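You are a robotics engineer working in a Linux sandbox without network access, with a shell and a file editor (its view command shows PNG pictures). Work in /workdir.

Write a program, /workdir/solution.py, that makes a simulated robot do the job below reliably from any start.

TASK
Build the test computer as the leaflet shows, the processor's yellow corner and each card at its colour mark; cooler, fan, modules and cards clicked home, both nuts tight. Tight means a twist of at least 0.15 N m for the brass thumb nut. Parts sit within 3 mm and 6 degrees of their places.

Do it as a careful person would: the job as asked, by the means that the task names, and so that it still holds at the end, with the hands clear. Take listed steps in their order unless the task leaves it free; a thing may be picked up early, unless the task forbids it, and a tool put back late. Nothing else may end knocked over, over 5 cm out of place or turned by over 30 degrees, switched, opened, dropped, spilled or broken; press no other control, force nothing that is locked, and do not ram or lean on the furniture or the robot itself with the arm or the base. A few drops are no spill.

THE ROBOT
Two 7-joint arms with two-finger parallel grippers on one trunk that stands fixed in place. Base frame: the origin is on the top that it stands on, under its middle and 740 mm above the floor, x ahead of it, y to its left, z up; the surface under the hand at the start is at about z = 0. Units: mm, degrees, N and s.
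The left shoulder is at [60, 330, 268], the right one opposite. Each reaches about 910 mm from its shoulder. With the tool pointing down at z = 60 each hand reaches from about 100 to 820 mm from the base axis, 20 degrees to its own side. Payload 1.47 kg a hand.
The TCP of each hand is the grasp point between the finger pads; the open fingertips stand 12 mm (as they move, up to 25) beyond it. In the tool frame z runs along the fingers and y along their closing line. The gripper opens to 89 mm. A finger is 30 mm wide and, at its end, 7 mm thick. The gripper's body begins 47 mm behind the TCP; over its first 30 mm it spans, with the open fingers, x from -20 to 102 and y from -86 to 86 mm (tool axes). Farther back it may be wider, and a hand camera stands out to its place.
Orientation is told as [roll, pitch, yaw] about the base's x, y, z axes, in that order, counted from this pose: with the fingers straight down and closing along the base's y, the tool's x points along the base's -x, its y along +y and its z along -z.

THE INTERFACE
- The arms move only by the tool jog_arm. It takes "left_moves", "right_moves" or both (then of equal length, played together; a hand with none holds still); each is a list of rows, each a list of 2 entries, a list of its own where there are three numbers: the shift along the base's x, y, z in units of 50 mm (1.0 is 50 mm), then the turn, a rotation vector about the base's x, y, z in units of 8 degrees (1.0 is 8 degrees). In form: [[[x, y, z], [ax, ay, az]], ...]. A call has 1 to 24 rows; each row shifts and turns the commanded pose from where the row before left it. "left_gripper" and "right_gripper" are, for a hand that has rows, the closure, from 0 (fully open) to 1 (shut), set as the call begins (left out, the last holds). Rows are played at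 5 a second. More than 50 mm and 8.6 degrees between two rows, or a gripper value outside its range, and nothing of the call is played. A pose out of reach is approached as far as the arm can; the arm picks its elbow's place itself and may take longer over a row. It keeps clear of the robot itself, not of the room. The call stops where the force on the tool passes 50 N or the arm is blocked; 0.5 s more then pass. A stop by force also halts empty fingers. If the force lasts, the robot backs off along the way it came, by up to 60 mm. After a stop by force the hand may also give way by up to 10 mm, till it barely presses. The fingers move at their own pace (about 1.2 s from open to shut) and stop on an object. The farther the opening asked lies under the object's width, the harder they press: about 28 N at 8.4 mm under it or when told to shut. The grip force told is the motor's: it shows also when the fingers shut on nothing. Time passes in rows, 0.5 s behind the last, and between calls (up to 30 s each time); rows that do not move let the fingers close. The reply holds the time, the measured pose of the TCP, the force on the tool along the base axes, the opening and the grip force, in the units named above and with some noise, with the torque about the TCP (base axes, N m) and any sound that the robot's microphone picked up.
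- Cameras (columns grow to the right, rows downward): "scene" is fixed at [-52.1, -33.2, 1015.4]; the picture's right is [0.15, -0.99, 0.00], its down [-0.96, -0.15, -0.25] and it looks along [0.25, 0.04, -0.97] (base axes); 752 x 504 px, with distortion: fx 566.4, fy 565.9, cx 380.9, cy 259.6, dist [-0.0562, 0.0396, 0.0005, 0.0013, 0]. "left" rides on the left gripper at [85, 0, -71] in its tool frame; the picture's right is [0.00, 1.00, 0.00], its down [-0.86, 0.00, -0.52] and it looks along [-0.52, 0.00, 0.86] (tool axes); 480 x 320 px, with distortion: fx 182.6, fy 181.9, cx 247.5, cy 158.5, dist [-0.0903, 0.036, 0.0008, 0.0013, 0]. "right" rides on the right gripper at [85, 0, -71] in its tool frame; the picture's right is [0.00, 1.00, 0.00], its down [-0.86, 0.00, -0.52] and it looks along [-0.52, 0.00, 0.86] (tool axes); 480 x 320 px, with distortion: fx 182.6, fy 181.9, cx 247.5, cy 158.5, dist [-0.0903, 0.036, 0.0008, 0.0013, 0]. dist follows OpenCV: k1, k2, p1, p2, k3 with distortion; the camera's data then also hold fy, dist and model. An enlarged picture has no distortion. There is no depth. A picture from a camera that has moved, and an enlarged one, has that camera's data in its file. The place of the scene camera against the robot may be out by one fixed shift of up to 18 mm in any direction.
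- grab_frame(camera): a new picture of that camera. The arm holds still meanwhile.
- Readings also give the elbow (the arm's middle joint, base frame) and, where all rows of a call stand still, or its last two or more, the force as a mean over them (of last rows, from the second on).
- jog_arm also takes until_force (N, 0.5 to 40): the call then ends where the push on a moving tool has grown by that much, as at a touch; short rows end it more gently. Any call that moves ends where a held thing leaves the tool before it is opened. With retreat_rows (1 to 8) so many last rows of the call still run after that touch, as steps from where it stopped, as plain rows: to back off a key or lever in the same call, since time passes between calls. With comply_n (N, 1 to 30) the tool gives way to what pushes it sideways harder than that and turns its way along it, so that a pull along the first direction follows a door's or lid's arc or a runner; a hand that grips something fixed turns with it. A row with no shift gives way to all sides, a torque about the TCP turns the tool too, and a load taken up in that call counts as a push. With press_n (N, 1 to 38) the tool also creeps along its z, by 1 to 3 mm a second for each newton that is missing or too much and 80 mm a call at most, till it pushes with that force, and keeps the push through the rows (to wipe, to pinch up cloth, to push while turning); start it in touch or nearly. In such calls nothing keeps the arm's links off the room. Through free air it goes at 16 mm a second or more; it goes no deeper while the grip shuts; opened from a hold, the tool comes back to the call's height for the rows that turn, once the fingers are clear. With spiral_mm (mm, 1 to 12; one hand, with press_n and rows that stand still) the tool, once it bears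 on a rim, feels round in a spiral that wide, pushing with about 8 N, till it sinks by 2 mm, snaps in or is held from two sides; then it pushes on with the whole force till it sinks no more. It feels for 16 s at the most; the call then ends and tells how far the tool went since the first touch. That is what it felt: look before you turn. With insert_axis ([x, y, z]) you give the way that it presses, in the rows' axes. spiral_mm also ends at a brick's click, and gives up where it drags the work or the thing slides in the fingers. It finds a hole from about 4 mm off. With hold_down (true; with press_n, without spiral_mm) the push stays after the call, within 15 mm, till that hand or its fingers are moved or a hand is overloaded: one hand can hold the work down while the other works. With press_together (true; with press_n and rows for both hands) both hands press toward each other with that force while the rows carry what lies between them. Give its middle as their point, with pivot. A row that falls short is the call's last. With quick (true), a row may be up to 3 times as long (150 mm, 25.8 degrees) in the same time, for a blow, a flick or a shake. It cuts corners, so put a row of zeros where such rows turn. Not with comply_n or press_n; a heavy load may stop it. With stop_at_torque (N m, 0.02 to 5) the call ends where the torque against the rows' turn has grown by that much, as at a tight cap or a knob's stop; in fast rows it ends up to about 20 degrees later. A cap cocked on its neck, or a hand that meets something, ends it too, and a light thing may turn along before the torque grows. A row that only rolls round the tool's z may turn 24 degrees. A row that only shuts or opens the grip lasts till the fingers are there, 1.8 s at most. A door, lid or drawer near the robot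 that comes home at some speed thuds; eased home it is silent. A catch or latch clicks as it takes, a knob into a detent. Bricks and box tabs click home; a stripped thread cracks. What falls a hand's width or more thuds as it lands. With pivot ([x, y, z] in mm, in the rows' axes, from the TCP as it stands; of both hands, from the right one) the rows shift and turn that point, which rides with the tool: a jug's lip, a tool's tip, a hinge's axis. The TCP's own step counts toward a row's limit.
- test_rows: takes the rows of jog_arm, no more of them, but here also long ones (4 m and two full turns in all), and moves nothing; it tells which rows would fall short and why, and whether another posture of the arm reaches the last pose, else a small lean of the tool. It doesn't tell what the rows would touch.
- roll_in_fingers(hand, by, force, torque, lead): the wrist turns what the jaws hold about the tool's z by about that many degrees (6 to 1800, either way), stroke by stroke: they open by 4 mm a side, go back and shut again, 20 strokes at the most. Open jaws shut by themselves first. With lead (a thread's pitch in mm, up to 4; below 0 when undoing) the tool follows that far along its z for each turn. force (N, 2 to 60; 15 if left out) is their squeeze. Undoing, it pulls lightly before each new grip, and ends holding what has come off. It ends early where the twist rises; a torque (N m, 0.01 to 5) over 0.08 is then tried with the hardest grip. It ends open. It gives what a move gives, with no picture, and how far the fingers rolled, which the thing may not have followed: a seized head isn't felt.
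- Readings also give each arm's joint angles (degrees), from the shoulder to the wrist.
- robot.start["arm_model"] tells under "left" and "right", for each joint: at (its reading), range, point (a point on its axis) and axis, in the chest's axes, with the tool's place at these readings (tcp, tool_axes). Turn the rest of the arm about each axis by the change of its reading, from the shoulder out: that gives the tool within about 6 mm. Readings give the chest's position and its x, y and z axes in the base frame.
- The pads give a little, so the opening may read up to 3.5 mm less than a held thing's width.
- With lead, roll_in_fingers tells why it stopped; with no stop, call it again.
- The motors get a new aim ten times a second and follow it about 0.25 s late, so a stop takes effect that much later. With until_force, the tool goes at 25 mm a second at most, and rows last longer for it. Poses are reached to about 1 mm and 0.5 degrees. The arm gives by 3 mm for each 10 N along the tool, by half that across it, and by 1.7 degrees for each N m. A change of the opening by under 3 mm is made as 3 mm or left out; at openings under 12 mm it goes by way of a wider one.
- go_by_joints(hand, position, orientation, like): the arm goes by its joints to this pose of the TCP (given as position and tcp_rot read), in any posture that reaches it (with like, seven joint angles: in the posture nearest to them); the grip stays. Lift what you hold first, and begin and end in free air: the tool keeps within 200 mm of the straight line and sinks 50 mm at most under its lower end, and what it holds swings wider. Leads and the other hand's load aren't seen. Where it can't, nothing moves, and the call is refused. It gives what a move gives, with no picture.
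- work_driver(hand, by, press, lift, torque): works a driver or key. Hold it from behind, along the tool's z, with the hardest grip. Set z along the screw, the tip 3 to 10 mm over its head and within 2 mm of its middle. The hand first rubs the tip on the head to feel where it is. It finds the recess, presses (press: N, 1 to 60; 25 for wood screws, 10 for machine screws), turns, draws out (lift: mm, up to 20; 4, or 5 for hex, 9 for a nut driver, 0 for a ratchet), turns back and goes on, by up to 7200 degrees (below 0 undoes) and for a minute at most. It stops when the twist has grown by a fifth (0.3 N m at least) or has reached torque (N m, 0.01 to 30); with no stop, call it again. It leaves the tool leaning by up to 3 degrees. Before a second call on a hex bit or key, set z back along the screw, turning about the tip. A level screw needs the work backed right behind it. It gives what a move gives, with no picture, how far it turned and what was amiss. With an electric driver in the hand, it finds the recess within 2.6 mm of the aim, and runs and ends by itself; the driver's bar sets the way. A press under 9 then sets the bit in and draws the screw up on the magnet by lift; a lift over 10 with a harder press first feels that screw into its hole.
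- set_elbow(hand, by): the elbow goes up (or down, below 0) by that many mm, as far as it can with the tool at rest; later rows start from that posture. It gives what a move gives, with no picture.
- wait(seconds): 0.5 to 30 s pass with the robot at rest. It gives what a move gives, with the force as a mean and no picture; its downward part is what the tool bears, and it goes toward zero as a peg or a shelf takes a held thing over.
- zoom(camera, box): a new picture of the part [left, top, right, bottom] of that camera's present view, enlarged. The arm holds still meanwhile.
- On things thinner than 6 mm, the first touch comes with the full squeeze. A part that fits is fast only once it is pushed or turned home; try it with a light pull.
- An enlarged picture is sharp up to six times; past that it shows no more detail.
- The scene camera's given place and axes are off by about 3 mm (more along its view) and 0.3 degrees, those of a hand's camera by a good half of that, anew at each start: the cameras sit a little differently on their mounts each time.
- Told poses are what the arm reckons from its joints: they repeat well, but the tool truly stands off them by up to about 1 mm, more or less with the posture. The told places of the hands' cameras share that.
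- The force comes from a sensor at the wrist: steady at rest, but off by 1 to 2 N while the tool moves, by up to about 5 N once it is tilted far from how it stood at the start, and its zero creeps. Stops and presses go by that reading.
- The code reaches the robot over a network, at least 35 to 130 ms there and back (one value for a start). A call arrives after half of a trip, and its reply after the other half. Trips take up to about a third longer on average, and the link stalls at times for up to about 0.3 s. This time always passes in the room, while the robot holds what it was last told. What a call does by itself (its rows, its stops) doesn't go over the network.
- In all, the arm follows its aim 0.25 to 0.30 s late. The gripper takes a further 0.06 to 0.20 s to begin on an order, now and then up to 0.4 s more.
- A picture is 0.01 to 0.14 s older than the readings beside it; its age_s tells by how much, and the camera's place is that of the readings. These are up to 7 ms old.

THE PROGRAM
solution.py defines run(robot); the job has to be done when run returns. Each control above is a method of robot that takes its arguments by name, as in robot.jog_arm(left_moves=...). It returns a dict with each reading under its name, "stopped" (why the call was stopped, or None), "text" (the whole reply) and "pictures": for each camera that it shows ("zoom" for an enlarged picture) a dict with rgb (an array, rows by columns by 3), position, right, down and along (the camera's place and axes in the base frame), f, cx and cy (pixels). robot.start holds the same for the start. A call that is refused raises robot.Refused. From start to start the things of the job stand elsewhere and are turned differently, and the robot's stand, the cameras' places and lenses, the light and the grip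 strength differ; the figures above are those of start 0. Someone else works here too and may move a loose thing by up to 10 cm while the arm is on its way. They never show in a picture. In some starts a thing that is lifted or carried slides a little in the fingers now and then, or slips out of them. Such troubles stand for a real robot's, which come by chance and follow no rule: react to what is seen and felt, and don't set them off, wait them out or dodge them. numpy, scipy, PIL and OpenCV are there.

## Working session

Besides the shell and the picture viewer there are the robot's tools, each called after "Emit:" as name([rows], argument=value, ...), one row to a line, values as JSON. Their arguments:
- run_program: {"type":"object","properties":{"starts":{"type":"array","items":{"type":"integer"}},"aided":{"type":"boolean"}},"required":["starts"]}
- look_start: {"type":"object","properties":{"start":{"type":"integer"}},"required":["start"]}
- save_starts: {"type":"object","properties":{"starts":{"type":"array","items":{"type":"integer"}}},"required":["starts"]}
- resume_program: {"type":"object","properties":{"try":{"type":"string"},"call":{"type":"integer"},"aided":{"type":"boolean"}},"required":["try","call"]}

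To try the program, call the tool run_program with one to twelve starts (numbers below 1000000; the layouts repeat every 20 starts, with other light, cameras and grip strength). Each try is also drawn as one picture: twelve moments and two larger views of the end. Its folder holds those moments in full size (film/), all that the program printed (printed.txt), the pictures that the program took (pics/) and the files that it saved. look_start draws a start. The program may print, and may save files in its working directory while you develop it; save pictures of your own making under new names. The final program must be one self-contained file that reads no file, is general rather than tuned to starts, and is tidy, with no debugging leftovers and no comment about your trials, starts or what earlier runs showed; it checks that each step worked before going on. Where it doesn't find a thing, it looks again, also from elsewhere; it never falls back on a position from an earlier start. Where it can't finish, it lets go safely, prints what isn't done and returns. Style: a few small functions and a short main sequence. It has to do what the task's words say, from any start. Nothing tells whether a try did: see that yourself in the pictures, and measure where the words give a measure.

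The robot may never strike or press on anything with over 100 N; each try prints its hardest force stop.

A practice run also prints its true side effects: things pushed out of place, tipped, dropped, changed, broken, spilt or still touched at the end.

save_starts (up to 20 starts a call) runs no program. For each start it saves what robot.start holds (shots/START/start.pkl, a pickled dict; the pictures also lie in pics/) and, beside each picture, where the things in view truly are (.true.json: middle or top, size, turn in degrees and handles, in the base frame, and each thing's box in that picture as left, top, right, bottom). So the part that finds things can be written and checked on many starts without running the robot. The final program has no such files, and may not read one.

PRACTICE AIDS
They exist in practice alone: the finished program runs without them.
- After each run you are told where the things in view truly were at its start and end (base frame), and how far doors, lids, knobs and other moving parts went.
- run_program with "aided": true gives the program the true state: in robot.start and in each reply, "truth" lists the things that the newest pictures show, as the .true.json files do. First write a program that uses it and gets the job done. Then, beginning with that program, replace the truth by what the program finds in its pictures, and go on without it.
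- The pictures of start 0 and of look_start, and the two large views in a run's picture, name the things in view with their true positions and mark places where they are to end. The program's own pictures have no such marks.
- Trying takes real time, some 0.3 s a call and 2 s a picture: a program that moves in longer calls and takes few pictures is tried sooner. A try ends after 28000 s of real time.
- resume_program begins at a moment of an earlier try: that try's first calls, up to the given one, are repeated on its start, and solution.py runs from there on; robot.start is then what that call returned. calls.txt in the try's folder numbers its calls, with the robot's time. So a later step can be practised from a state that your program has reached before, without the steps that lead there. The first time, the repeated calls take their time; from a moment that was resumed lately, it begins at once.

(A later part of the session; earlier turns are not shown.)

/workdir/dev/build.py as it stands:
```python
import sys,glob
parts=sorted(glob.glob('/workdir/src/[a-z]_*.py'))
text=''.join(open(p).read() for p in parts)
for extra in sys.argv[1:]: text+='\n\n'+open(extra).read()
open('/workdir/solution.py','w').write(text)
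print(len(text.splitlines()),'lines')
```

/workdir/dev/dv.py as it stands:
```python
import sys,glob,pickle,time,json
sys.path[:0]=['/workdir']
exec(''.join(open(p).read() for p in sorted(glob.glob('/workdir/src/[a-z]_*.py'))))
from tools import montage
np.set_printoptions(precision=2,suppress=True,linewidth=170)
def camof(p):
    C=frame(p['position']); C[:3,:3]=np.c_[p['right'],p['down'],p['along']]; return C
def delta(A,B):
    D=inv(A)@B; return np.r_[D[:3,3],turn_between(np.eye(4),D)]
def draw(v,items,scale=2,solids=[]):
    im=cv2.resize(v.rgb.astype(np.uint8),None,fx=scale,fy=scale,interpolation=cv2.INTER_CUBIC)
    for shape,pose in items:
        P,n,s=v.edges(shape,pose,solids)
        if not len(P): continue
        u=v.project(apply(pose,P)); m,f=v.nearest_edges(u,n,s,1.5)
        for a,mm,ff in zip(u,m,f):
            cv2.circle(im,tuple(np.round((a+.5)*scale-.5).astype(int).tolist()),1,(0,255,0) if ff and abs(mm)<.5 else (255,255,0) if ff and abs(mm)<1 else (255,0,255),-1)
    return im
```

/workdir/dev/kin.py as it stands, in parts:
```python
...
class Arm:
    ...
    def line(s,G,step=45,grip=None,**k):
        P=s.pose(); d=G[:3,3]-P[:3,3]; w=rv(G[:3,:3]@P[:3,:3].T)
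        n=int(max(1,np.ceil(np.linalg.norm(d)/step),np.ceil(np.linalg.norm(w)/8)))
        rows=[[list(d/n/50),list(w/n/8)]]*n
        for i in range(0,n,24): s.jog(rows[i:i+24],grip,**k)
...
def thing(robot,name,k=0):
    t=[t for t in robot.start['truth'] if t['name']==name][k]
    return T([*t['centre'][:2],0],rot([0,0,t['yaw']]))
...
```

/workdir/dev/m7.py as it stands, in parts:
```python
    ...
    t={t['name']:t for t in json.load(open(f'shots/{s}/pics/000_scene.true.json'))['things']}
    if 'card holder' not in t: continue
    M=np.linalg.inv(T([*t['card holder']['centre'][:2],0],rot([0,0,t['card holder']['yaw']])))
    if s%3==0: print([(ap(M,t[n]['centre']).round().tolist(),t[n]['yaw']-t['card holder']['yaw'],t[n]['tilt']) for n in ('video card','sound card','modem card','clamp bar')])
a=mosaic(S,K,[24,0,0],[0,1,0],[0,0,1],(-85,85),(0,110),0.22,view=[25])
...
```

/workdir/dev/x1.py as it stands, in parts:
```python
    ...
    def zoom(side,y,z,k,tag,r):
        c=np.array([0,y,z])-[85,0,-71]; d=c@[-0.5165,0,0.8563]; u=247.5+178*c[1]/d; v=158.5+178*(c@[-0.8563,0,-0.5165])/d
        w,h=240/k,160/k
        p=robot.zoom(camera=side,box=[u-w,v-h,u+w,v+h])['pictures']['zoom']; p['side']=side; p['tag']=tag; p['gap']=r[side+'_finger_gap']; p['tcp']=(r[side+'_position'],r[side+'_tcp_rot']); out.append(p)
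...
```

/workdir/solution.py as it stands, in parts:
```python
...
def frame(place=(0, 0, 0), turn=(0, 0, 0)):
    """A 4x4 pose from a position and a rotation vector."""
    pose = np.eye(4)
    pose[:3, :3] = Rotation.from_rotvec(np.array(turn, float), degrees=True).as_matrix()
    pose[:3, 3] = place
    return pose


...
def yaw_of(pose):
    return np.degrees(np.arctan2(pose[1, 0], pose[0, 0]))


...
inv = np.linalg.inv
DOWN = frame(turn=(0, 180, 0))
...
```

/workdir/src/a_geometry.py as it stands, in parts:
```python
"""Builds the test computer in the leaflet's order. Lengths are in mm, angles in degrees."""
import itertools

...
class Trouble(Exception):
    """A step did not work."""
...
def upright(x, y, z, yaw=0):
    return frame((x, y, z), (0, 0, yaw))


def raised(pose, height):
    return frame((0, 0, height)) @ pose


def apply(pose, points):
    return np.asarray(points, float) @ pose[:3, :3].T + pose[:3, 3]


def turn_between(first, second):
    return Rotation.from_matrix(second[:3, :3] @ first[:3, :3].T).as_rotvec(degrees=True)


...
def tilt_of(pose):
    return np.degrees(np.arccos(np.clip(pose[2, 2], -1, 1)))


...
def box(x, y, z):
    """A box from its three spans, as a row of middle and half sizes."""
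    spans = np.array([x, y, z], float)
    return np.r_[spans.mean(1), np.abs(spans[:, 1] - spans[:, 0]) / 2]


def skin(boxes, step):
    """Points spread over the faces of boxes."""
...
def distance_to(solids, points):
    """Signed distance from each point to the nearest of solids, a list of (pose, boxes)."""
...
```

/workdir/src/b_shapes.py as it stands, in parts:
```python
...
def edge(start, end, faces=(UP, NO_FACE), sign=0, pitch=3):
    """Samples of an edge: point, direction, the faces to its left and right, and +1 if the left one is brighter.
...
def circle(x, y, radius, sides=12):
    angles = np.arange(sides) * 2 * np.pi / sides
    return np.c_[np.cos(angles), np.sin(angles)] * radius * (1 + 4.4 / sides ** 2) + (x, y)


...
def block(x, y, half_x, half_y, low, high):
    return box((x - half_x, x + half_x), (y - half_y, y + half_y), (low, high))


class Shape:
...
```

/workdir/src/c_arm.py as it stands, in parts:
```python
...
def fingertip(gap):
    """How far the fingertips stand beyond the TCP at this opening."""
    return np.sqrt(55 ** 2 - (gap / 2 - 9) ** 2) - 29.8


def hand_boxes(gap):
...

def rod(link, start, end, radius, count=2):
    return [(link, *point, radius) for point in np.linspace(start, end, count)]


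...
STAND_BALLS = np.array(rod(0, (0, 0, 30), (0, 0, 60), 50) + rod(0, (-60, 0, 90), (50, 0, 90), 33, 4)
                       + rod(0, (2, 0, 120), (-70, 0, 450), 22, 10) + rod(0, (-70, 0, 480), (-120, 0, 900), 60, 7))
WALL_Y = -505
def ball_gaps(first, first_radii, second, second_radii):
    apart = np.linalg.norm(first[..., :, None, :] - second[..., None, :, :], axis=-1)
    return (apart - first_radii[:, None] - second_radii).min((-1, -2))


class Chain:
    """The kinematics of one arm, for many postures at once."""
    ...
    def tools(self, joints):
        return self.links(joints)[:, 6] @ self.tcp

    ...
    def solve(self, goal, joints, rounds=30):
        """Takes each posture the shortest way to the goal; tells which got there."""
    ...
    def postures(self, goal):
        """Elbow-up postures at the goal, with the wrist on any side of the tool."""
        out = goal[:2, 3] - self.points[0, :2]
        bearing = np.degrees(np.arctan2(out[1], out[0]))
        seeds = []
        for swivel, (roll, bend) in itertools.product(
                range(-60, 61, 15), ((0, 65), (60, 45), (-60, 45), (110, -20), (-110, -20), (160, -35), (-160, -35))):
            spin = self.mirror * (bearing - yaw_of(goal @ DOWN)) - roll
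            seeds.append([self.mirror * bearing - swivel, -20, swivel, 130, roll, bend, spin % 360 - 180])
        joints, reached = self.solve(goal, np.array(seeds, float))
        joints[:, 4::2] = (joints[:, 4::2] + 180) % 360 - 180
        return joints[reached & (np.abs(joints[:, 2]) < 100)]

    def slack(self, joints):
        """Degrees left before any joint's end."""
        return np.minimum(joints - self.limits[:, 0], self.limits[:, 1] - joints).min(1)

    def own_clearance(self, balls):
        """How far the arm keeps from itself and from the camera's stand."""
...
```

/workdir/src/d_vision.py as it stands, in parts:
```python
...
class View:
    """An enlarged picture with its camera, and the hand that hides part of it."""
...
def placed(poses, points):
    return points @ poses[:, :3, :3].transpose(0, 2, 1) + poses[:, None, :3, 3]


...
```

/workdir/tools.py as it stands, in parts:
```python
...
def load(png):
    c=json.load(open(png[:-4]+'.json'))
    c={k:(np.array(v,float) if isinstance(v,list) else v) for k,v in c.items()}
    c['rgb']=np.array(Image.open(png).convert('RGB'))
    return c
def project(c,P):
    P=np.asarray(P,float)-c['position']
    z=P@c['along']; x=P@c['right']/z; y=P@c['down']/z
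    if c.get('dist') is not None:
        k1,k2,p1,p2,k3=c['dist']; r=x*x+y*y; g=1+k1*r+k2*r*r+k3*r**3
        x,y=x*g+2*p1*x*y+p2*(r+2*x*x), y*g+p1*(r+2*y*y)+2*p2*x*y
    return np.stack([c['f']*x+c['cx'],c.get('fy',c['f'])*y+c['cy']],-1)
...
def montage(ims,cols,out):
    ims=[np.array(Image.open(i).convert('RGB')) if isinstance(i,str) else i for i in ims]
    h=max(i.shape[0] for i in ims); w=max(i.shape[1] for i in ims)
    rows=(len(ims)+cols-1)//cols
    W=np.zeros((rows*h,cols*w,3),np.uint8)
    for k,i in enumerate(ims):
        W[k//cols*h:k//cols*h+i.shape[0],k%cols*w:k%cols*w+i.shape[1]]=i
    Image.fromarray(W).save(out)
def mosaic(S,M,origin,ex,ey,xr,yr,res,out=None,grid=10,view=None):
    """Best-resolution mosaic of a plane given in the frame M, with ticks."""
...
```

View /workdir/v/a.png

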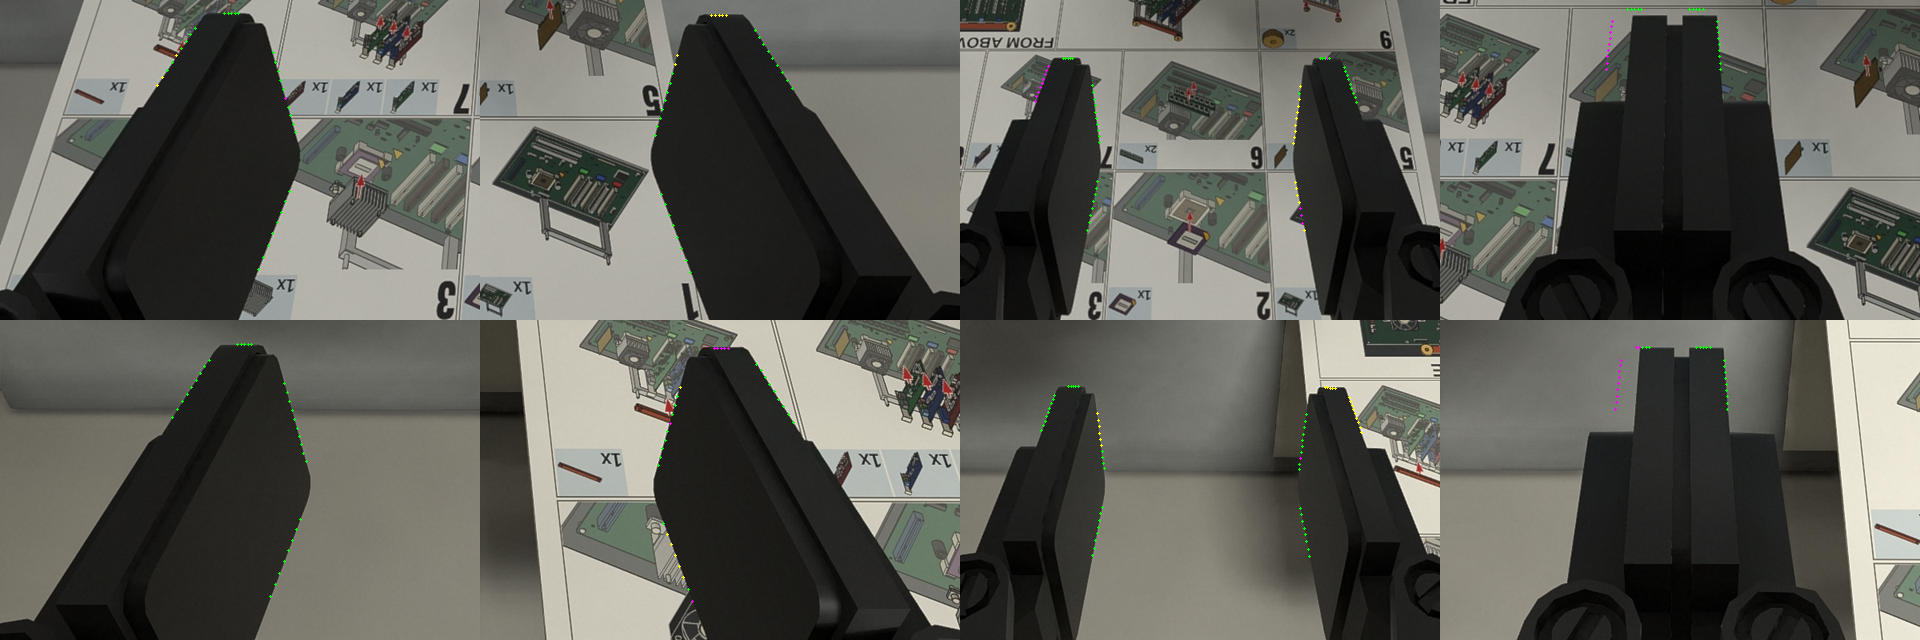

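```bash
cd /workdir
python3 - <<'E'
s=open('/workdir/src/c_arm.py').read()
s=s.replace('''def rod(link''','''def finger_edges(side, gap=88.8):
    """The silhouette of an open finger as the hand's own camera sees it."""
    pad, tip = side * gap / 2, fingertip(gap)
    lines = (((16, pad + 7.4 * side, tip - 4), (16, pad + 7.4 * side, tip - 17)),
             ((15, pad + 3 * side, tip - 1), (15, pad + 6 * side, tip - 1)),
             ((-10, pad, tip - 1.6), (10, pad, tip - 1.6)), ((-14, pad, tip - 22), (-14, pad, tip - 6)))
    return np.concatenate([edge(*line, ((1, 0, 0), NO_FACE), side, 1) for line in lines])


FINGERS = Shape([block(0, 0, 1, 1, -1, 1)], [finger_edges(-1), finger_edges(1)])


def rod(link''',1)
s=s.replace('''        """Elbow-up postures at the goal, with the wrist on any side of the tool."""''','''        """Elbow-up postures at the goal."""''')
s=s.replace('''        for swivel, (roll, bend) in itertools.product(
                range(-60, 61, 15), ((0, 65), (60, 45), (-60, 45), (110, -20), (-110, -20), (160, -35), (-160, -35))):
            spin = self.mirror * (bearing - yaw_of(goal @ DOWN)) - roll
            seeds.append([self.mirror * bearing - swivel, -20, swivel, 130, roll, bend, spin % 360 - 180])
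        joints, reached = self.solve(goal, np.array(seeds, float))
        joints[:, 4::2] = (joints[:, 4::2] + 180) % 360 - 180
        return joints[reached & (np.abs(joints[:, 2]) < 100)]
''','''        for swivel, lean in itertools.product(range(-75, 76, 15), (-30, 20)):
            spin = self.mirror * (bearing - yaw_of(goal @ DOWN))
            seeds.append([self.mirror * bearing - swivel, lean, swivel, 120, 0, 65, spin % 360 - 180])
        joints, reached = self.solve(goal, np.array(seeds, float))
        joints[:, 4::2] = (joints[:, 4::2] + 180) % 360 - 180
        return joints[reached & (np.abs(joints[:, 2]) < 100) & (joints[:, 5] > 15)]
''')
open('/workdir/src/c_arm.py','w').write(s)
E
cat > dev/t2.py <<'E'
from dv import *
def toolof(st,side):
    m=st['arm_model'][side]; T=frame(st[side+'_position']); T[:3,:3]=np.array(st['chest axes']).T@np.array(m['tool_axes']).T; return T
for run in ('14','5'):
  P,st=pickle.load(open('runs/011_start%s/fingers.pkl'%run,'rb'))
  for side in ('left','right'):
    mount=inv(toolof(st,side))@camof(st['pictures'][side])
    V=[View(p,mount,[]) for p in P if p['side']==side and p['tag']=='open']
    F,q=fit(FINGERS,V,np.eye(4),[2,2,2,.01,.01,.01],[]); print(run,side,mount[:3,3],F[:3,3],q)
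# stand check
ims=[]
from tools import load,project
for s in (0,6,8,9,10,12,17,2):
    c=load(glob.glob('shots/%d/pics/*scene.png'%s)[0]); im=c['rgb'].copy()
    for b in STAND_BALLS:
        d=(b[1:4]-c['position'])@c['along']
        if d>100:
            u=project(c,b[1:4])
            if np.abs(u).max()<2000: cv2.circle(im,tuple(int(x) for x in u),int(b[4]*c['f']/d),(255,0,255),1)
    ims.append(cv2.resize(im,None,fx=.6,fy=.6,interpolation=cv2.INTER_AREA))
montage(ims,4,'v/a.png')
E
python3 dev/t2.py
```

```text
14 left [ 85.24   1.12 -72.77] [ 1.15  0.22 -2.27] 0.9711538461538461
14 right [ 85.46   0.31 -70.35] [-1.17  0.43  0.59] 0.9711538461538461
5 left [ 85.61   0.1  -72.18] [ 0.3  -0.18 -1.32] 0.9711538461538461
5 right [ 85.18   0.13 -70.41] [ 0.67  0.94 -1.38] 0.9230769230769231
```

View /workdir/v/a.png

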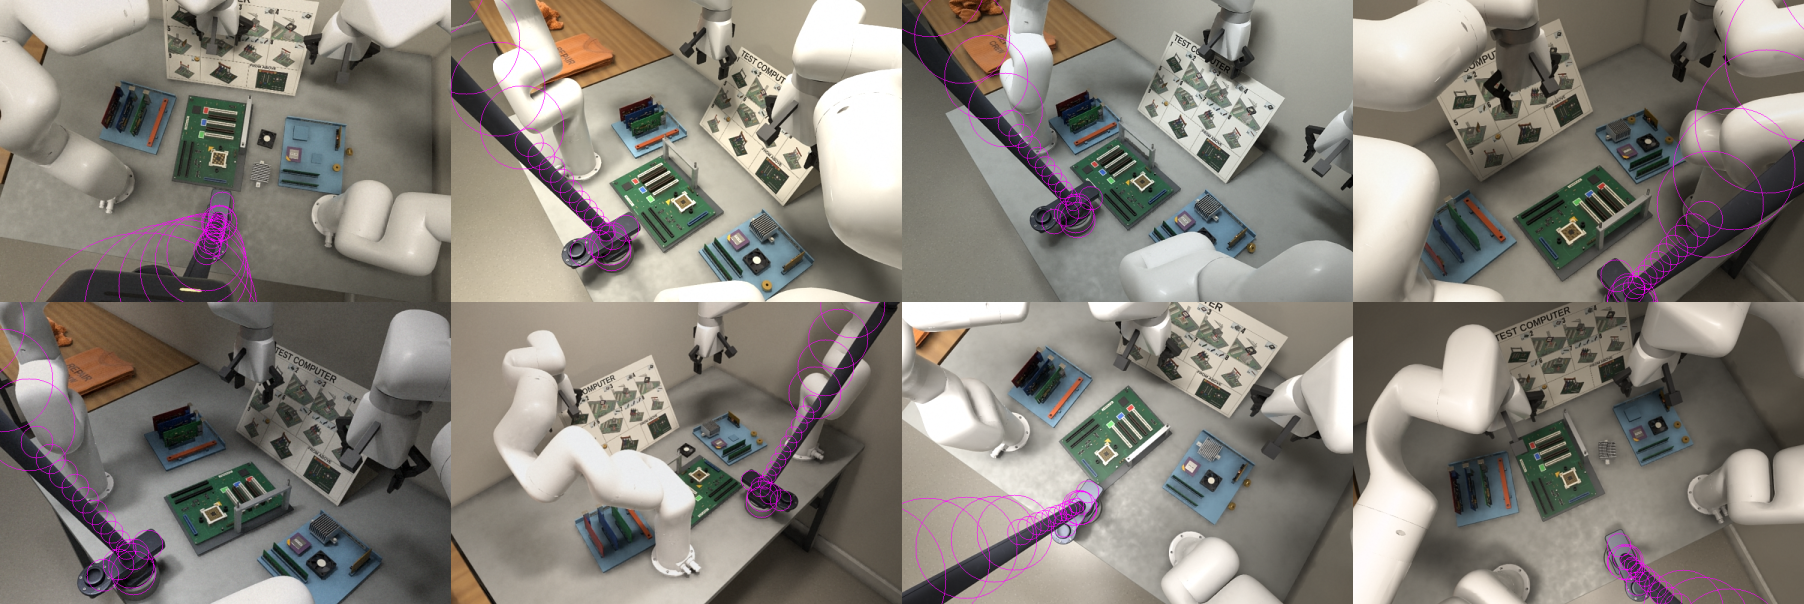

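```bash
cd /workdir; cat > src/e_motion.py <<'E'


# ---------------------------------------------------------------- moving

CEILING = 128    # nothing on the table but the leaflet reaches this height
OPEN = 89
TABLE = (np.eye(4), box((-300, 900), (-900, 900), (-100, 0))[None])
LOW_AIR = (np.eye(4), box((-300, 900), (-900, 900), (-100, CEILING))[None])
STILL = [[0, 0, 0], [0, 0, 0]]


def camera_of(picture):
    camera = frame(picture['position'])
    camera[:3, :3] = np.c_[picture['right'], picture['down'], picture['along']]
    return camera


class Arm:
    def __init__(self, robot, side, room):
        self.robot, self.side, self.room = robot, side, room
        self.chain = Chain(robot.start, side)
        self.read(robot.start)
        self.pose[:3, :3] = self.chain.tcp[:3, :3]
        self.aim, self.lens = self.pose, robot.start['pictures'][side]
        self.told_mount = self.mount = inv(self.pose) @ camera_of(self.lens)

    def read(self, reply):
        self.reply, self.gap = reply, reply[self.side + '_finger_gap']
        self.joints = np.array(reply[self.side + '_joint angles'])
        self.force = np.array(reply[self.side + '_contact_force'])
        turn = Rotation.from_euler('xyz', reply[self.side + '_tcp_rot'], degrees=True)
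        self.pose = frame(reply[self.side + '_position'], turn.as_rotvec(degrees=True)) @ DOWN

    def call(self, control, **arguments):
        self.read(getattr(self.robot, control)(**arguments))
        return self.reply['stopped']

    def play(self, rows, gap=None, **options):
        if gap is not None:
            options[self.side + '_gripper'] = float(np.clip(1 - gap / OPEN, 0, 1))
        return self.call('jog_arm', **{self.side + '_moves': rows}, **options)

    def jog(self, goal, pace=30, **options):
        """Goes straight to the goal, pace mm to a row; tells why it stopped, if it did."""
        shift, turn = goal[:3, 3] - self.aim[:3, 3], turn_between(self.aim, goal)
        count = int(np.clip(max(np.linalg.norm(shift) / pace, np.linalg.norm(turn) / 6) + 1, 1, 22))
        stopped = self.play([[list(shift / count / 50), list(turn / count / 8)]] * count + [STILL] * 2, **options)
        self.aim = self.pose if stopped else goal
        return stopped

    def glide(self, goal, pace=30, **options):
        if self.jog(goal, pace, **options) or np.linalg.norm(self.pose[:3, 3] - goal[:3, 3]) > 4:
            raise Trouble(f'the {self.side} hand was held up')

    def grip(self, gap):
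        self.play([STILL] * int(4 + abs(gap - self.gap) / 12), gap)

    def press(self, force, rows=8, **options):
        """Pushes straight down with this force; tells whether a click was heard."""
        self.play([STILL] * rows, press_n=force, insert_axis=[0, 0, -1], **options)
        self.aim = self.pose
        return 'click' in self.reply['text']

    def load(self):
        return next((thing for thing in self.room.things if thing.base is self), None)

    def margins(self, joints, solids):
        """How much room each posture leaves the arm, in mm beyond what it needs."""
        chain, other = self.chain, self.room.other(self)
        balls, links = chain.balls(joints), (chain.owner > 0) & (chain.owner < 6)
        return np.min([chain.own_clearance(balls) - 15, 3 * (chain.slack(joints) - 4),
                       ball_gaps(balls, chain.radii, other.chain.balls(other.joints[None]), chain.radii) - 15,
                       (balls[..., 1] - chain.radii).min(1) - WALL_Y,
                       (distance_to(solids, balls[:, links]) - chain.radii[links]).min(1) - 10], 0)

    def posture_for(self, poses):
        """The posture at the first pose from which the hand best goes through the others, and its margin."""
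        joints = self.chain.postures(poses[-1])
        margins, solids = np.full(len(joints), 35.), [LOW_AIR, self.room.leaflet]
        if not len(joints):
            return None, -1e3
        for pose in poses[::-1]:
            joints, reached = self.chain.solve(pose, joints, 10)
            bent = np.minimum(joints[:, 3] - 35, joints[:, 5] - 15)
            margins = np.min([margins, self.margins(joints, solids), 2 * bent, np.where(reached, 35, -1e3)], 0)
        best = (margins - 0.04 * np.abs(joints[:, 2]) - 0.01 * np.abs(joints - self.joints).sum(1)).argmax()
        return joints[best], margins[best]

    def route(self, posture):
        """Postures on the way to this one, between which the joints can turn evenly without touching anything."""
        load, solids = self.load(), [LOW_AIR, self.room.leaflet]
        points = skin(hand_boxes(self.gap), 60)
        if load:
            points = np.r_[points, apply(load.place, skin(load.shape.boxes, 60))]

        def room_along(*stops):
            path = np.concatenate([np.linspace(a, b, int(np.abs(b - a).max() / 6) + 2) for a, b in zip(stops, stops[1:])])
            room = np.minimum(self.margins(path, solids), distance_to(solids, placed(self.chain.tools(path), points)).min(1))
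            return room.min() - min(room[0] - 2, room[-1] - 2, 8)

        if room_along(self.joints, posture) >= 0:
            return [posture]
        random = np.random.default_rng(0)
        for spread in np.linspace(5, 45, 240):
            middle = np.linspace(self.joints, posture, 3 + (spread > 15))[1:-1]
            stops = middle + (0, -0.5 * spread, 0, -0.5 * spread, 0, 0, 0) + random.normal(size=middle.shape) * spread * 0.6
            if self.margins(stops, solids).min() > 8 and room_along(self.joints, *stops, posture) >= 0:
                return [*stops, posture]
        raise Trouble(f'the {self.side} arm has no free way')

    def travel(self, posture, goal):
        """Goes through the free air above the work to this posture, which has the hand at the goal."""
        stops, steps = [self.joints] + self.route(posture), []
        for a, b in zip(stops, stops[1:]):
            steps.extend(np.linspace(a, b, int((np.abs(b - a) / (60, 40, 60, 40, 60, 40, 150)).max()) + 2)[1:])
        for like, pose in zip(steps, [*self.chain.tools(np.array(steps))[:-1], goal]):
            angles = Rotation.from_matrix((pose @ DOWN)[:3, :3]).as_euler('xyz', degrees=True)
            stopped = self.call('go_by_joints', hand=self.side, position=list(pose[:3, 3]), orientation=list(angles),
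                                like=list(like))
            self.aim = self.pose if stopped else pose
            if stopped:
                raise Trouble(f'the {self.side} arm was stopped on its way')

    def go(self, goal):
        posture, margin = self.posture_for([goal])
        if margin < 0:
            raise Trouble(f'the {self.side} arm cannot get there')
        self.travel(posture, goal)

    def park(self):
        place = upright(400, -370 * self.chain.mirror, 290, 180 + 45 * self.chain.mirror) @ DOWN
        if np.abs(self.aim - place).max() > 1e-6:
            self.go(place)

    def look(self, point, span):
        """An enlarged picture that shows about span mm to either side of the point."""
        x, y, depth = apply(inv(self.pose @ self.mount), point)
        half = np.clip(self.lens['f'] * span / depth, 27, 159) * np.array([1.5, 1])
        bend = 1 - 0.06 * min((x * x + y * y) / depth ** 2, 1)
        middle = np.array([x, y]) / depth * bend * self.lens['f'] + (self.lens['cx'], self.lens['cy'])
        middle = np.clip(middle, half, (480, 320) - half)
        picture = self.robot.zoom(camera=self.side, box=[*(middle - half), *(middle + half)])['pictures']['zoom']
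        self.pose = camera_of(picture) @ inv(self.told_mount)
        return View(picture, self.pose @ self.mount, [(self.pose, hand_boxes(self.gap))])

    def calibrate(self):
        """Finds the camera's true place on the hand from its view of the open fingers."""
        views = [self.look(apply(self.pose, (0, y, 0)), 22) for y in (-47, 47)]
        for view in views:
            view.hand = []
        seen, share = fit(FINGERS, views, self.pose, (2, 2, 2, 0.01, 0.01, 0.01), [])
        if share > 0.7:
            self.mount = inv(seen) @ self.pose @ self.mount
        return share > 0.7
E
cat > src/f_room.py <<'E'


# ---------------------------------------------------------------- the things of the job

class Thing:
    """A thing with its place on what carries it: another thing, a hand, or None for the room."""

    def __init__(self, name, shape, base=None, place=None):
        self.name, self.shape, self.base, self.place = name, shape, base, place

    @property
    def pose(self):
        return self.place if self.base is None else self.base.pose @ self.place

    def set(self, pose, base):
        self.base, self.place = base, pose if base is None else inv(base.pose) @ pose


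@dataclass
class Kind:
    shape: Shape
    width: float         # between the fingers
    tips: float          # height of the fingertips on the part
    grip_yaws: tuple
    pitch: float         # how far the hand may lean about its closing line
    seat_yaws: tuple     # the turns in which it fits
    entry: float         # from first touching its seat to home
    clicks: bool

    def grips(self):
        """The tool's poses on the part."""
        for yaw, pitch in itertools.product(self.grip_yaws, range(-self.pitch, self.pitch + 1, 10)):
            lean = np.sin(np.radians(pitch))
            tips = upright(0, 0, self.tips + 11 * abs(lean), yaw) @ DOWN
            yield tips @ frame(turn=(0, pitch, 0)) @ frame((0, 0, -fingertip(self.width)))


KINDS = {'processor': Kind(PROCESSOR, 45, 0, (0, 180), 0, (0,), 3, False),
         'cooler': Kind(COOLER, 52, 10, (0, 180), 20, (0, 180), 9, True),
         'fan': Kind(FAN, 50, 2.5, (0, 90, 180, 270), 20, (0, 90, 180, 270), 7, True),
         'regulator': Kind(REGULATOR, 1.6, -14, (90, 270), 30, (0,), 6, True),
         'memory': Kind(MEMORY, 1.6, -11.5, (0, 180), 30, (0,), 5, True),
         'card': Kind(CARD, 1.6, -14, (90, 270), 30, (0,), 8, True),
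         'bar': Kind(BAR, 14, 1, (0, 180), 20, (0, 180), 19.5, False),
         'nut': Kind(NUT, 24, 5.5, range(0, 360, 30), 0, range(0, 360, 30), 3, False)}


class Part(Thing):
    def __init__(self, name, kind, holder, home, seat):
        super().__init__(name, KINDS[kind].shape, holder, home)
        self.kind, self.seat, self.done = KINDS[kind], seat, False


class Room:
    def __init__(self, robot):
        self.chassis = Thing('chassis', CHASSIS)
        chips, cards = self.holders = Thing('chip holder', CHIP_HOLDER), Thing('card holder', CARD_HOLDER)
        self.parts = [
            Part('processor', 'processor', chips, upright(-60, -10, 20), (*SOCKET, 24)),
            Part('cooler', 'cooler', chips, upright(-45, 62, 21), (*SOCKET, 28.6)),
            Part('fan', 'fan', chips, upright(12, -10, 14), (*SOCKET, 58.6)),
            Part('regulator', 'regulator', chips, frame((67.65, 58, 54.4), (0, 4, 0)), (*REGULATOR_SLOT, 60.3)),
            *(Part(f'memory module {k + 1}', 'memory', chips, frame((-35, y, 43.3), (2, 0, 0)), (*MEMORY_SLOTS[k], 49.1))
              for k, y in enumerate((-64.5, -96.5))),
            *(Part(f'{colour} card', 'card', cards, frame((45 * k - 72, -8.2, 84.3), (0, 4, 0)),
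                   (CARD_SLOTS[k][0], 20.75, 91)) for k, colour in enumerate(('red', 'blue', 'green'))),
            Part('clamp bar', 'bar', cards, upright(70, -3, 19, 90), (*np.mean(STUDS, 0), 98.5)),
            *(Part(f'nut {k + 1}', 'nut', chips, upright(72, y, 10), (*STUDS[k], 106.5)) for k, y in enumerate((-32, -88)))]
        self.things = [self.chassis, *self.holders, *self.parts]
        self.arms = [Arm(robot, side, self) for side in ('right', 'left')]
        self.put_leaflet(420)

    def put_leaflet(self, front):
        self.leaflet = frame((front, 0, 0), (0, 26, 0)), box((0, 200), (-330, 420), (0, 300))[None]

    def other(self, arm):
        return self.arms[arm is self.arms[0]]

    def solids(self, *without):
        return [(thing.pose, thing.shape.boxes) for thing in self.things if thing not in without]

    def seats(self, part):
        return [self.chassis.pose @ upright(*part.seat, yaw) for yaw in part.kind.seat_yaws]

    def hand_room(self, tool, gap, part):
        """How far a hand that has come straight down to this pose keeps from everything but the part."""
        boxes = hand_boxes(gap)
        points = np.concatenate([apply(raised(tool, height), skin(boxes, 12)) for height in (0, 40)])
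        others = np.concatenate([apply(thing.pose, thing.shape.skin) for thing in self.things if thing is not part])
        others = others[(np.linalg.norm(others - tool[:3, 3], axis=1) < 170) & (others[:, 2] > points[:, 2].min() - 8)]
        return min(distance_to(self.solids(part) + [TABLE, self.leaflet], points).min(),
                   distance_to([(raised(tool, height), boxes) for height in (0, 15, 30, 50)], others).min(initial=99))


def above(tool, part, pose):
    """The tool's pose raised so far that the part in it hangs clear of everything."""
    return raised(tool, CEILING + 15 - apply(pose, part.shape.skin)[:, 2].min())


def approach(room, arm, part, pose, grip):
    """How well the arm can hold the part at this pose, coming from above: a score, and the posture to come from."""
    tool = pose @ grip
    posture, margin = arm.posture_for([above(tool, part, pose), raised(tool, 50), tool])
    if margin > -20:
        margin = min(margin, 25 + 8 * (room.hand_room(tool, part.kind.width + 10, part) - 1))
    return margin, posture
E
sed -i 's/^import itertools$/import itertools\nfrom dataclasses import dataclass/' src/a_geometry.py
cat > dev/truthroom.py <<'E'
def set_from_truth(room,truth):
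    by={}
    for t in truth: by.setdefault(t['name'],[]).append(t)
    def flat(t,z=0,turn=0): return upright(*t['centre'][:2],z,t['yaw']+turn)
    room.chassis.place=flat(by['test computer chassis'][0]); room.holders[0].place=flat(by['chip holder'][0]); room.holders[1].place=flat(by['card holder'][0])
    for p,n,k,dz in ((room.parts[1],'processor cooler',0,14),(room.parts[2],'cooler fan',0,6),(room.parts[10],'brass thumb nut',0,7.5),(room.parts[11],'brass thumb nut',1,7.5)):
        t=by[n][k]; P=flat(t,t['centre'][2]-dz); p.tilt=t['tilt']
        if np.abs(P[:3,3]-p.pose[:3,3]).max()>4 or n[0]=='b': p.set(P,None)
    far=max(apply(t.pose,t.shape.skin)[:,0].max() for t in room.things); room.put_leaflet(max(far+10,417))
E
cat > dev/t3.py <<'E'
from dv import *
exec(open('dev/truthroom.py').read())
class Fake: pass
for s in map(int,sys.argv[1:]):
    r=Fake(); r.start=pickle.load(open('shots/%d/start.pkl'%s,'rb')); room=Room(r)
    truth={}
    for f in glob.glob('shots/%d/pics/*.true.json'%s):
        L=json.load(open(f)); L=L if isinstance(L,list) else L['things']
        for t in L: truth[(t['name'],tuple(t['centre']))]=t
    try: set_from_truth(room,list(truth.values()))
    except Exception as e: print(s,'no truth',e); continue
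    for arm in room.arms:
        arm.joints,m=arm.posture_for([upright(400,-370*arm.chain.mirror,290,180+45*arm.chain.mirror)@DOWN])
    t0=time.time(); line=[]
    for part in room.parts:
        res=[]
        for arm in room.arms:
            best=(-1e4,)
            for g in sorted(part.kind.grips(),key=lambda g:tilt_of(g@DOWN)):
                pen=0.5*tilt_of(g@DOWN)
                if best[0]>=min(20,35-pen): break
                a=approach(room,arm,part,part.pose,g)[0]
                if a-pen<=best[0]: continue
                b=max(approach(room,arm,part,S,g)[0] for S in room.seats(part)[::1+2*(part.name[0]=='n')])
                if min(a,b)-pen>best[0]: best=(min(a,b)-pen,a,b,pen*2)
            res.append(best)
        k=int(res[1][0]>res[0][0]+5); line.append('%s %s%d/%d%s'%(part.name[:3],'RL'[k],res[k][1],res[k][2],'p%d'%round(res[k][3]) if res[k][3]>1 else ''))
        part.set(room.seats(part)[0],room.chassis)
    print(s,'%.0fs'%(time.time()-t0),' | '.join(line),flush=True)
E
timeout 550 python3 dev/t3.py 0 2 14
```

```text
0 15s pro L11/15 | coo R9/29 | fan R-6/35 | reg R-12/-25p10 | mem R2/23p20 | mem R6/12p30 | red L31/35p10 | blu L35/35p10 | gre L35/35p10 | cla R13/35 | nut R-9/35 | nut L-20/35
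2 12s pro R11/15 | coo R5/28p10 | fan R7/35 | reg R32/35 | mem L24/30 | mem L24/30 | red L35/35 | blu L35/35 | gre L35/35 | cla R13/35 | nut L-5/35 | nut R9/35
14 11s pro R11/15 | coo R21/29 | fan R7/35 | reg R32/35 | mem L24/30 | mem L13/30 | red L35/35 | blu L35/35 | gre L35/35 | cla L13/35 | nut R-2/35 | nut L0/35
```

```bash
cd /workdir; cat > dev/t4.py <<'E'
from dv import *
exec(open('dev/truthroom.py').read())
np.set_printoptions(precision=0)
class Fake: pass
def mkroom(s):
    r=Fake(); r.start=pickle.load(open('shots/%d/start.pkl'%s,'rb')); room=Room(r)
    truth={}
    for f in glob.glob('shots/%d/pics/*.true.json'%s):
        L=json.load(open(f)); L=L if isinstance(L,list) else L['things']
        for t in L: truth[(t['name'],tuple(t['centre']))]=t
    set_from_truth(room,list(truth.values()))
    for arm in room.arms:
        arm.joints,m=arm.posture_for([upright(400,-370*arm.chain.mirror,290,180+45*arm.chain.mirror)@DOWN])
    return room
def parts(arm,q):
    chain,other=arm.chain,arm.room.other(arm); joints=q[None]; balls=chain.balls(joints); links=(chain.owner>0)&(chain.owner<6)
    return np.array([chain.own_clearance(balls)-15,3*(chain.slack(joints)-4),ball_gaps(balls,chain.radii,other.chain.balls(other.joints[None]),chain.radii)-15,(balls[...,1]-chain.radii).min(1)-WALL_Y,(distance_to([LOW_AIR,arm.room.leaflet],balls[:,links])-chain.radii[links]).min(1)-10]).ravel()
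if __name__=='__main__':
  room=mkroom(int(sys.argv[1])); print([a.joints for a in room.arms])
  for k in map(int,sys.argv[2:]):
    part=room.parts[k]
    for p in room.parts[:k]: p.set(room.seats(p)[0],room.chassis)
    for what,pose in (('pick',part.pose),('seat',room.seats(part)[0])):
      for arm in room.arms:
        G=list(part.kind.grips()); R=[approach(room,arm,part,pose,g) for g in G]; i=int(np.argmax([r[0]-.3*tilt_of(g@DOWN) for r,g in zip(R,G)])); m,q=R[i]; tool=pose@G[i]
        if q is None: print(part.name,what,arm.side,'none'); continue
        q2=arm.chain.solve(raised(tool,50),q[None])[0]; q2=arm.chain.solve(tool,q2)[0][0]
        print(part.name,what,arm.side,tool[:3,3],'yaw %d pitch %d'%(yaw_of(tool@DOWN),tilt_of(G[i]@DOWN)),'m %.0f'%m,q2,parts(arm,q),parts(arm,q2),'hand %.1f'%room.hand_room(tool,part.kind.width+10,part))
E
python3 dev/t4.py 14 0 2 5 9 10 11; python3 dev/t4.py 0 3
```

```text
[array([ -7., -27.,  -0., 132.,   0.,  75., -52.]), array([ -7., -27.,  -0., 132.,   0.,  75., -52.])]
processor pick right [ 275. -145.   44.] yaw -89 pitch 0 m 12 [ 28. -12.  15. 166.   7.  26. -54.] [101.  58. 278.  14.  75.] [ 68.  32. 300.  73.  12.] hand 4.5
processor pick left [ 275. -145.   44.] yaw -89 pitch 0 m 12 [ 66.  25.   0. 117.   0.  38. 156.] [135.  46. 102. 314.  75.] [142.  46.  87. 314.  12.] hand 4.5
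processor seat right [364.  14.  48.] yaw -81 pitch 0 m 16 [ 49.  15.   0. 131.   0.  34. -50.] [182. 155. 189. 120.  75.] [172. 138. 217. 120.  16.] hand 4.8
processor seat left [364.  14.  48.] yaw -81 pitch 0 m 16 [ 46.  12.   0. 135.   0.  32. 145.] [184.  77. 242. 473.  75.] [174.  77. 236. 473.  16.] hand 4.8
fan pick right [ 275. -217.   39.] yaw 90 pitch 0 m 8 [ 18. -20.  13. 174.  11.  26. 111.] [ 83.  40. 368.  11.  75.] [ 46.   8. 346.  54.   8.] hand 8.1
fan pick left [ 275. -217.   39.] yaw 180 pitch 0 m 8 [69. 36.  0. 99.  0. 45. 69.] [134. 252.  57. 215.  75.] [121. 234.  42. 215.   8.] hand 8.3
fan seat right [364.  14.  84.] yaw -81 pitch 0 m 35 [ 49.  11.   0. 130.   0.  39. -50.] [182. 156. 188. 120.  75.] [176. 141. 222. 120.  52.] hand 5.9
fan seat left [364.  14.  84.] yaw -81 pitch 0 m 35 [ 46.   7.  -0. 134.   0.  38. 145.] [184.  77. 241. 473.  75.] [177.  77. 241. 473.  52.] hand 5.9
memory module 2 pick right [ 188. -162.   59.] yaw 89 pitch 20 m 18 [ 25. -23.  42. 166.   6.  49. 148.] [ 73.  68. 255.  20.  75.] [ 39.  33. 230.  89.  18.] hand 11.9
memory module 2 pick left [ 188. -166.   58.] yaw -90 pitch 9 m 24 [118.  25. -42. 127.  35.  28. 140.] [ 62.  36.  25. 315.  75.] [ 27.  93.  44. 315.  24.] hand 12.5
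memory module 2 seat right [256. -17.  62.] yaw -81 pitch 0 m 31 [ 58.  -1.  -0. 149.   0.  31. -41.] [131. 108. 158.  54.  75.] [ 88.  83. 187. 120.  31.] hand 3.5
memory module 2 seat left [256. -17.  62.] yaw -81 pitch 0 m 31 [ 61.   4.   0. 143.   0.  32. 160.] [128.  34. 171. 442.  75.] [ 88.  34. 183. 442.  31.] hand 3.5
clamp bar pick right [334. 289.  47.] yaw 8 pitch 20 m 7 [ 67.  47.   4.  82. -30.  45. -99.] [122. 198.  17. 121.  75.] [124. 202.  28. 121.   7.] hand 8.7
clamp bar pick left [343. 290.  45.] yaw 8 pitch 0 m 14 [   8.  -12.   -0.  166.    0.   26. -163.] [113.  24. 377. 701.  75.] [ 84.  24. 377. 701.  14.] hand 10.0
clamp bar seat right [412. 127. 125.] yaw -81 pitch 0 m 35 [ 52.  26.   0.  99.   0.  54. -47.] [168. 243.  88. 120.  75.] [167. 234. 104. 120.  75.] hand 2.9
clamp bar seat left [412. 127. 125.] yaw -81 pitch 0 m 35 [ 30.  -3.  -0. 139.   0.  44. 129.] [173. 124. 343. 582.  75.] [168. 114. 345. 582.  75.] hand 2.9
nut 1 pick right [ 318. -309.   32.] yaw 99 pitch 0 m -3 [  5. -14.  -0. 172.   0.  23.  86.] [102.  48. 376.  37.  75.] [ 67.  16. 376.  47.   0.] hand -2.5
nut 1 pick left [ 318. -309.   32.] yaw 158 pitch 0 m -30 [68. 58. -0. 61.  0. 61. 47.] [129. 145. -28. 126.  75.] [139. 168.  -8. 126.   0.] hand -2.5
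nut 1 seat right [401. 198. 137.] yaw -51 pitch 0 m 35 [ 57.  36.   0.  82.   0.  62. -72.] [163. 234.  44. 120.  75.] [163. 235.  43. 120.  75.] hand 6.0
nut 1 seat left [401. 198. 137.] yaw -81 pitch 0 m 35 [ 21. -12.  -0. 146.   0.  46. 120.] [157. 102. 382. 638.  75.] [149.  92. 382. 638.  75.] hand 11.7
nut 2 pick right [ 213. -290.   41.] yaw -77 pitch 0 m -39 [   2.  -59.   38.  189.   43.   52. -108.] [ 13.  14. 377. 118.  75.] [-34. -37. 372.  91.   9.] hand 6.5
nut 2 pick left [ 213. -290.   41.] yaw 41 pitch 0 m 1 [ 45.  56.  45.  81. -42.  61. -40.] [160. 202.   1. 134.  75.] [155. 175.   1. 134.   9.] hand 6.5
nut 2 seat right [423.  56. 137.] yaw -81 pitch 0 m 35 [ 47.  17.   0. 111.   0.  52. -52.] [173. 207. 149. 119.  75.] [171. 199. 166. 119.  75.] hand 11.7
nut 2 seat left [423.  56. 137.] yaw -81 pitch 0 m 35 [ 37.   4.  -0. 128.   0.  48. 136.] [177. 105. 285. 515.  75.] [176. 105. 283. 515.  75.] hand 11.7
[array([ -7., -27.,  -0., 132.,   0.,  75., -52.]), array([ -7., -27.,  -0., 132.,  -0.,  75., -52.])]
regulator pick right [ 297. -323.   66.] yaw 0 pitch 9 m 32 [-36. -25.  39. 165.  26.  49. 159.] [ 47.  36. 364. 106.  75.] [ 51.  36. 380. 106.  32.] hand 21.1
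regulator pick left [ 289. -323.   66.] yaw 0 pitch 9 m 5 [ 70.  58.   9.  56. -20.  68. -99.] [114. 109.  19. 106.  75.] [124. 165.   6. 106.  32.] hand 21.1
regulator seat right [111.  36.  73.] yaw -90 pitch 20 m -16 [ 84.  10.  -0. 130.  -3.  59.  -5.] [ 15. 167.  22. 121.  75.] [-16. 141.  25. 122.  32.] hand 18.2
regulator seat left [111.  40.  73.] yaw 89 pitch 29 m -9 [  72.  -21.   26.  171.  112.    5. -103.] [ 35.   7. 170. 488.  75.] [ -8.  18. 179. 488.  21.] hand 17.4
```

```bash
cd /workdir; cat > dev/t5.py <<'E'
import sys; sys.path[:0]=['/workdir','/workdir/dev']
from meas import *
ims=[]
for s in (0,6,8,10,17,7,12,16):
    c=load(glob.glob('shots/%d/pics/*scene.png'%s)[0]); c['v']=0
    im=mosaic([c],np.eye(4),[0,0,105],[1,0,0],[0,1,0],(-110,110),(-70,70),0.5,grid=10); ims.append(np.clip(im*1.6,0,255).astype(np.uint8)); print(c['position'])
montage(ims,4,'v/a.png')
E
python3 dev/t5.py
```

```text
[ -52.1  -33.2 1015.4]
[ -96.2 -425.   803.3]
[-152.  -431.1  849. ]
[-140.8 -464.5  777.6]
[  45.8 -144.9 1027.9]
[ -27.2  142.3 1001. ]
[-382.9  732.1  989.8]
[-79.3  17.3 984. ]
```

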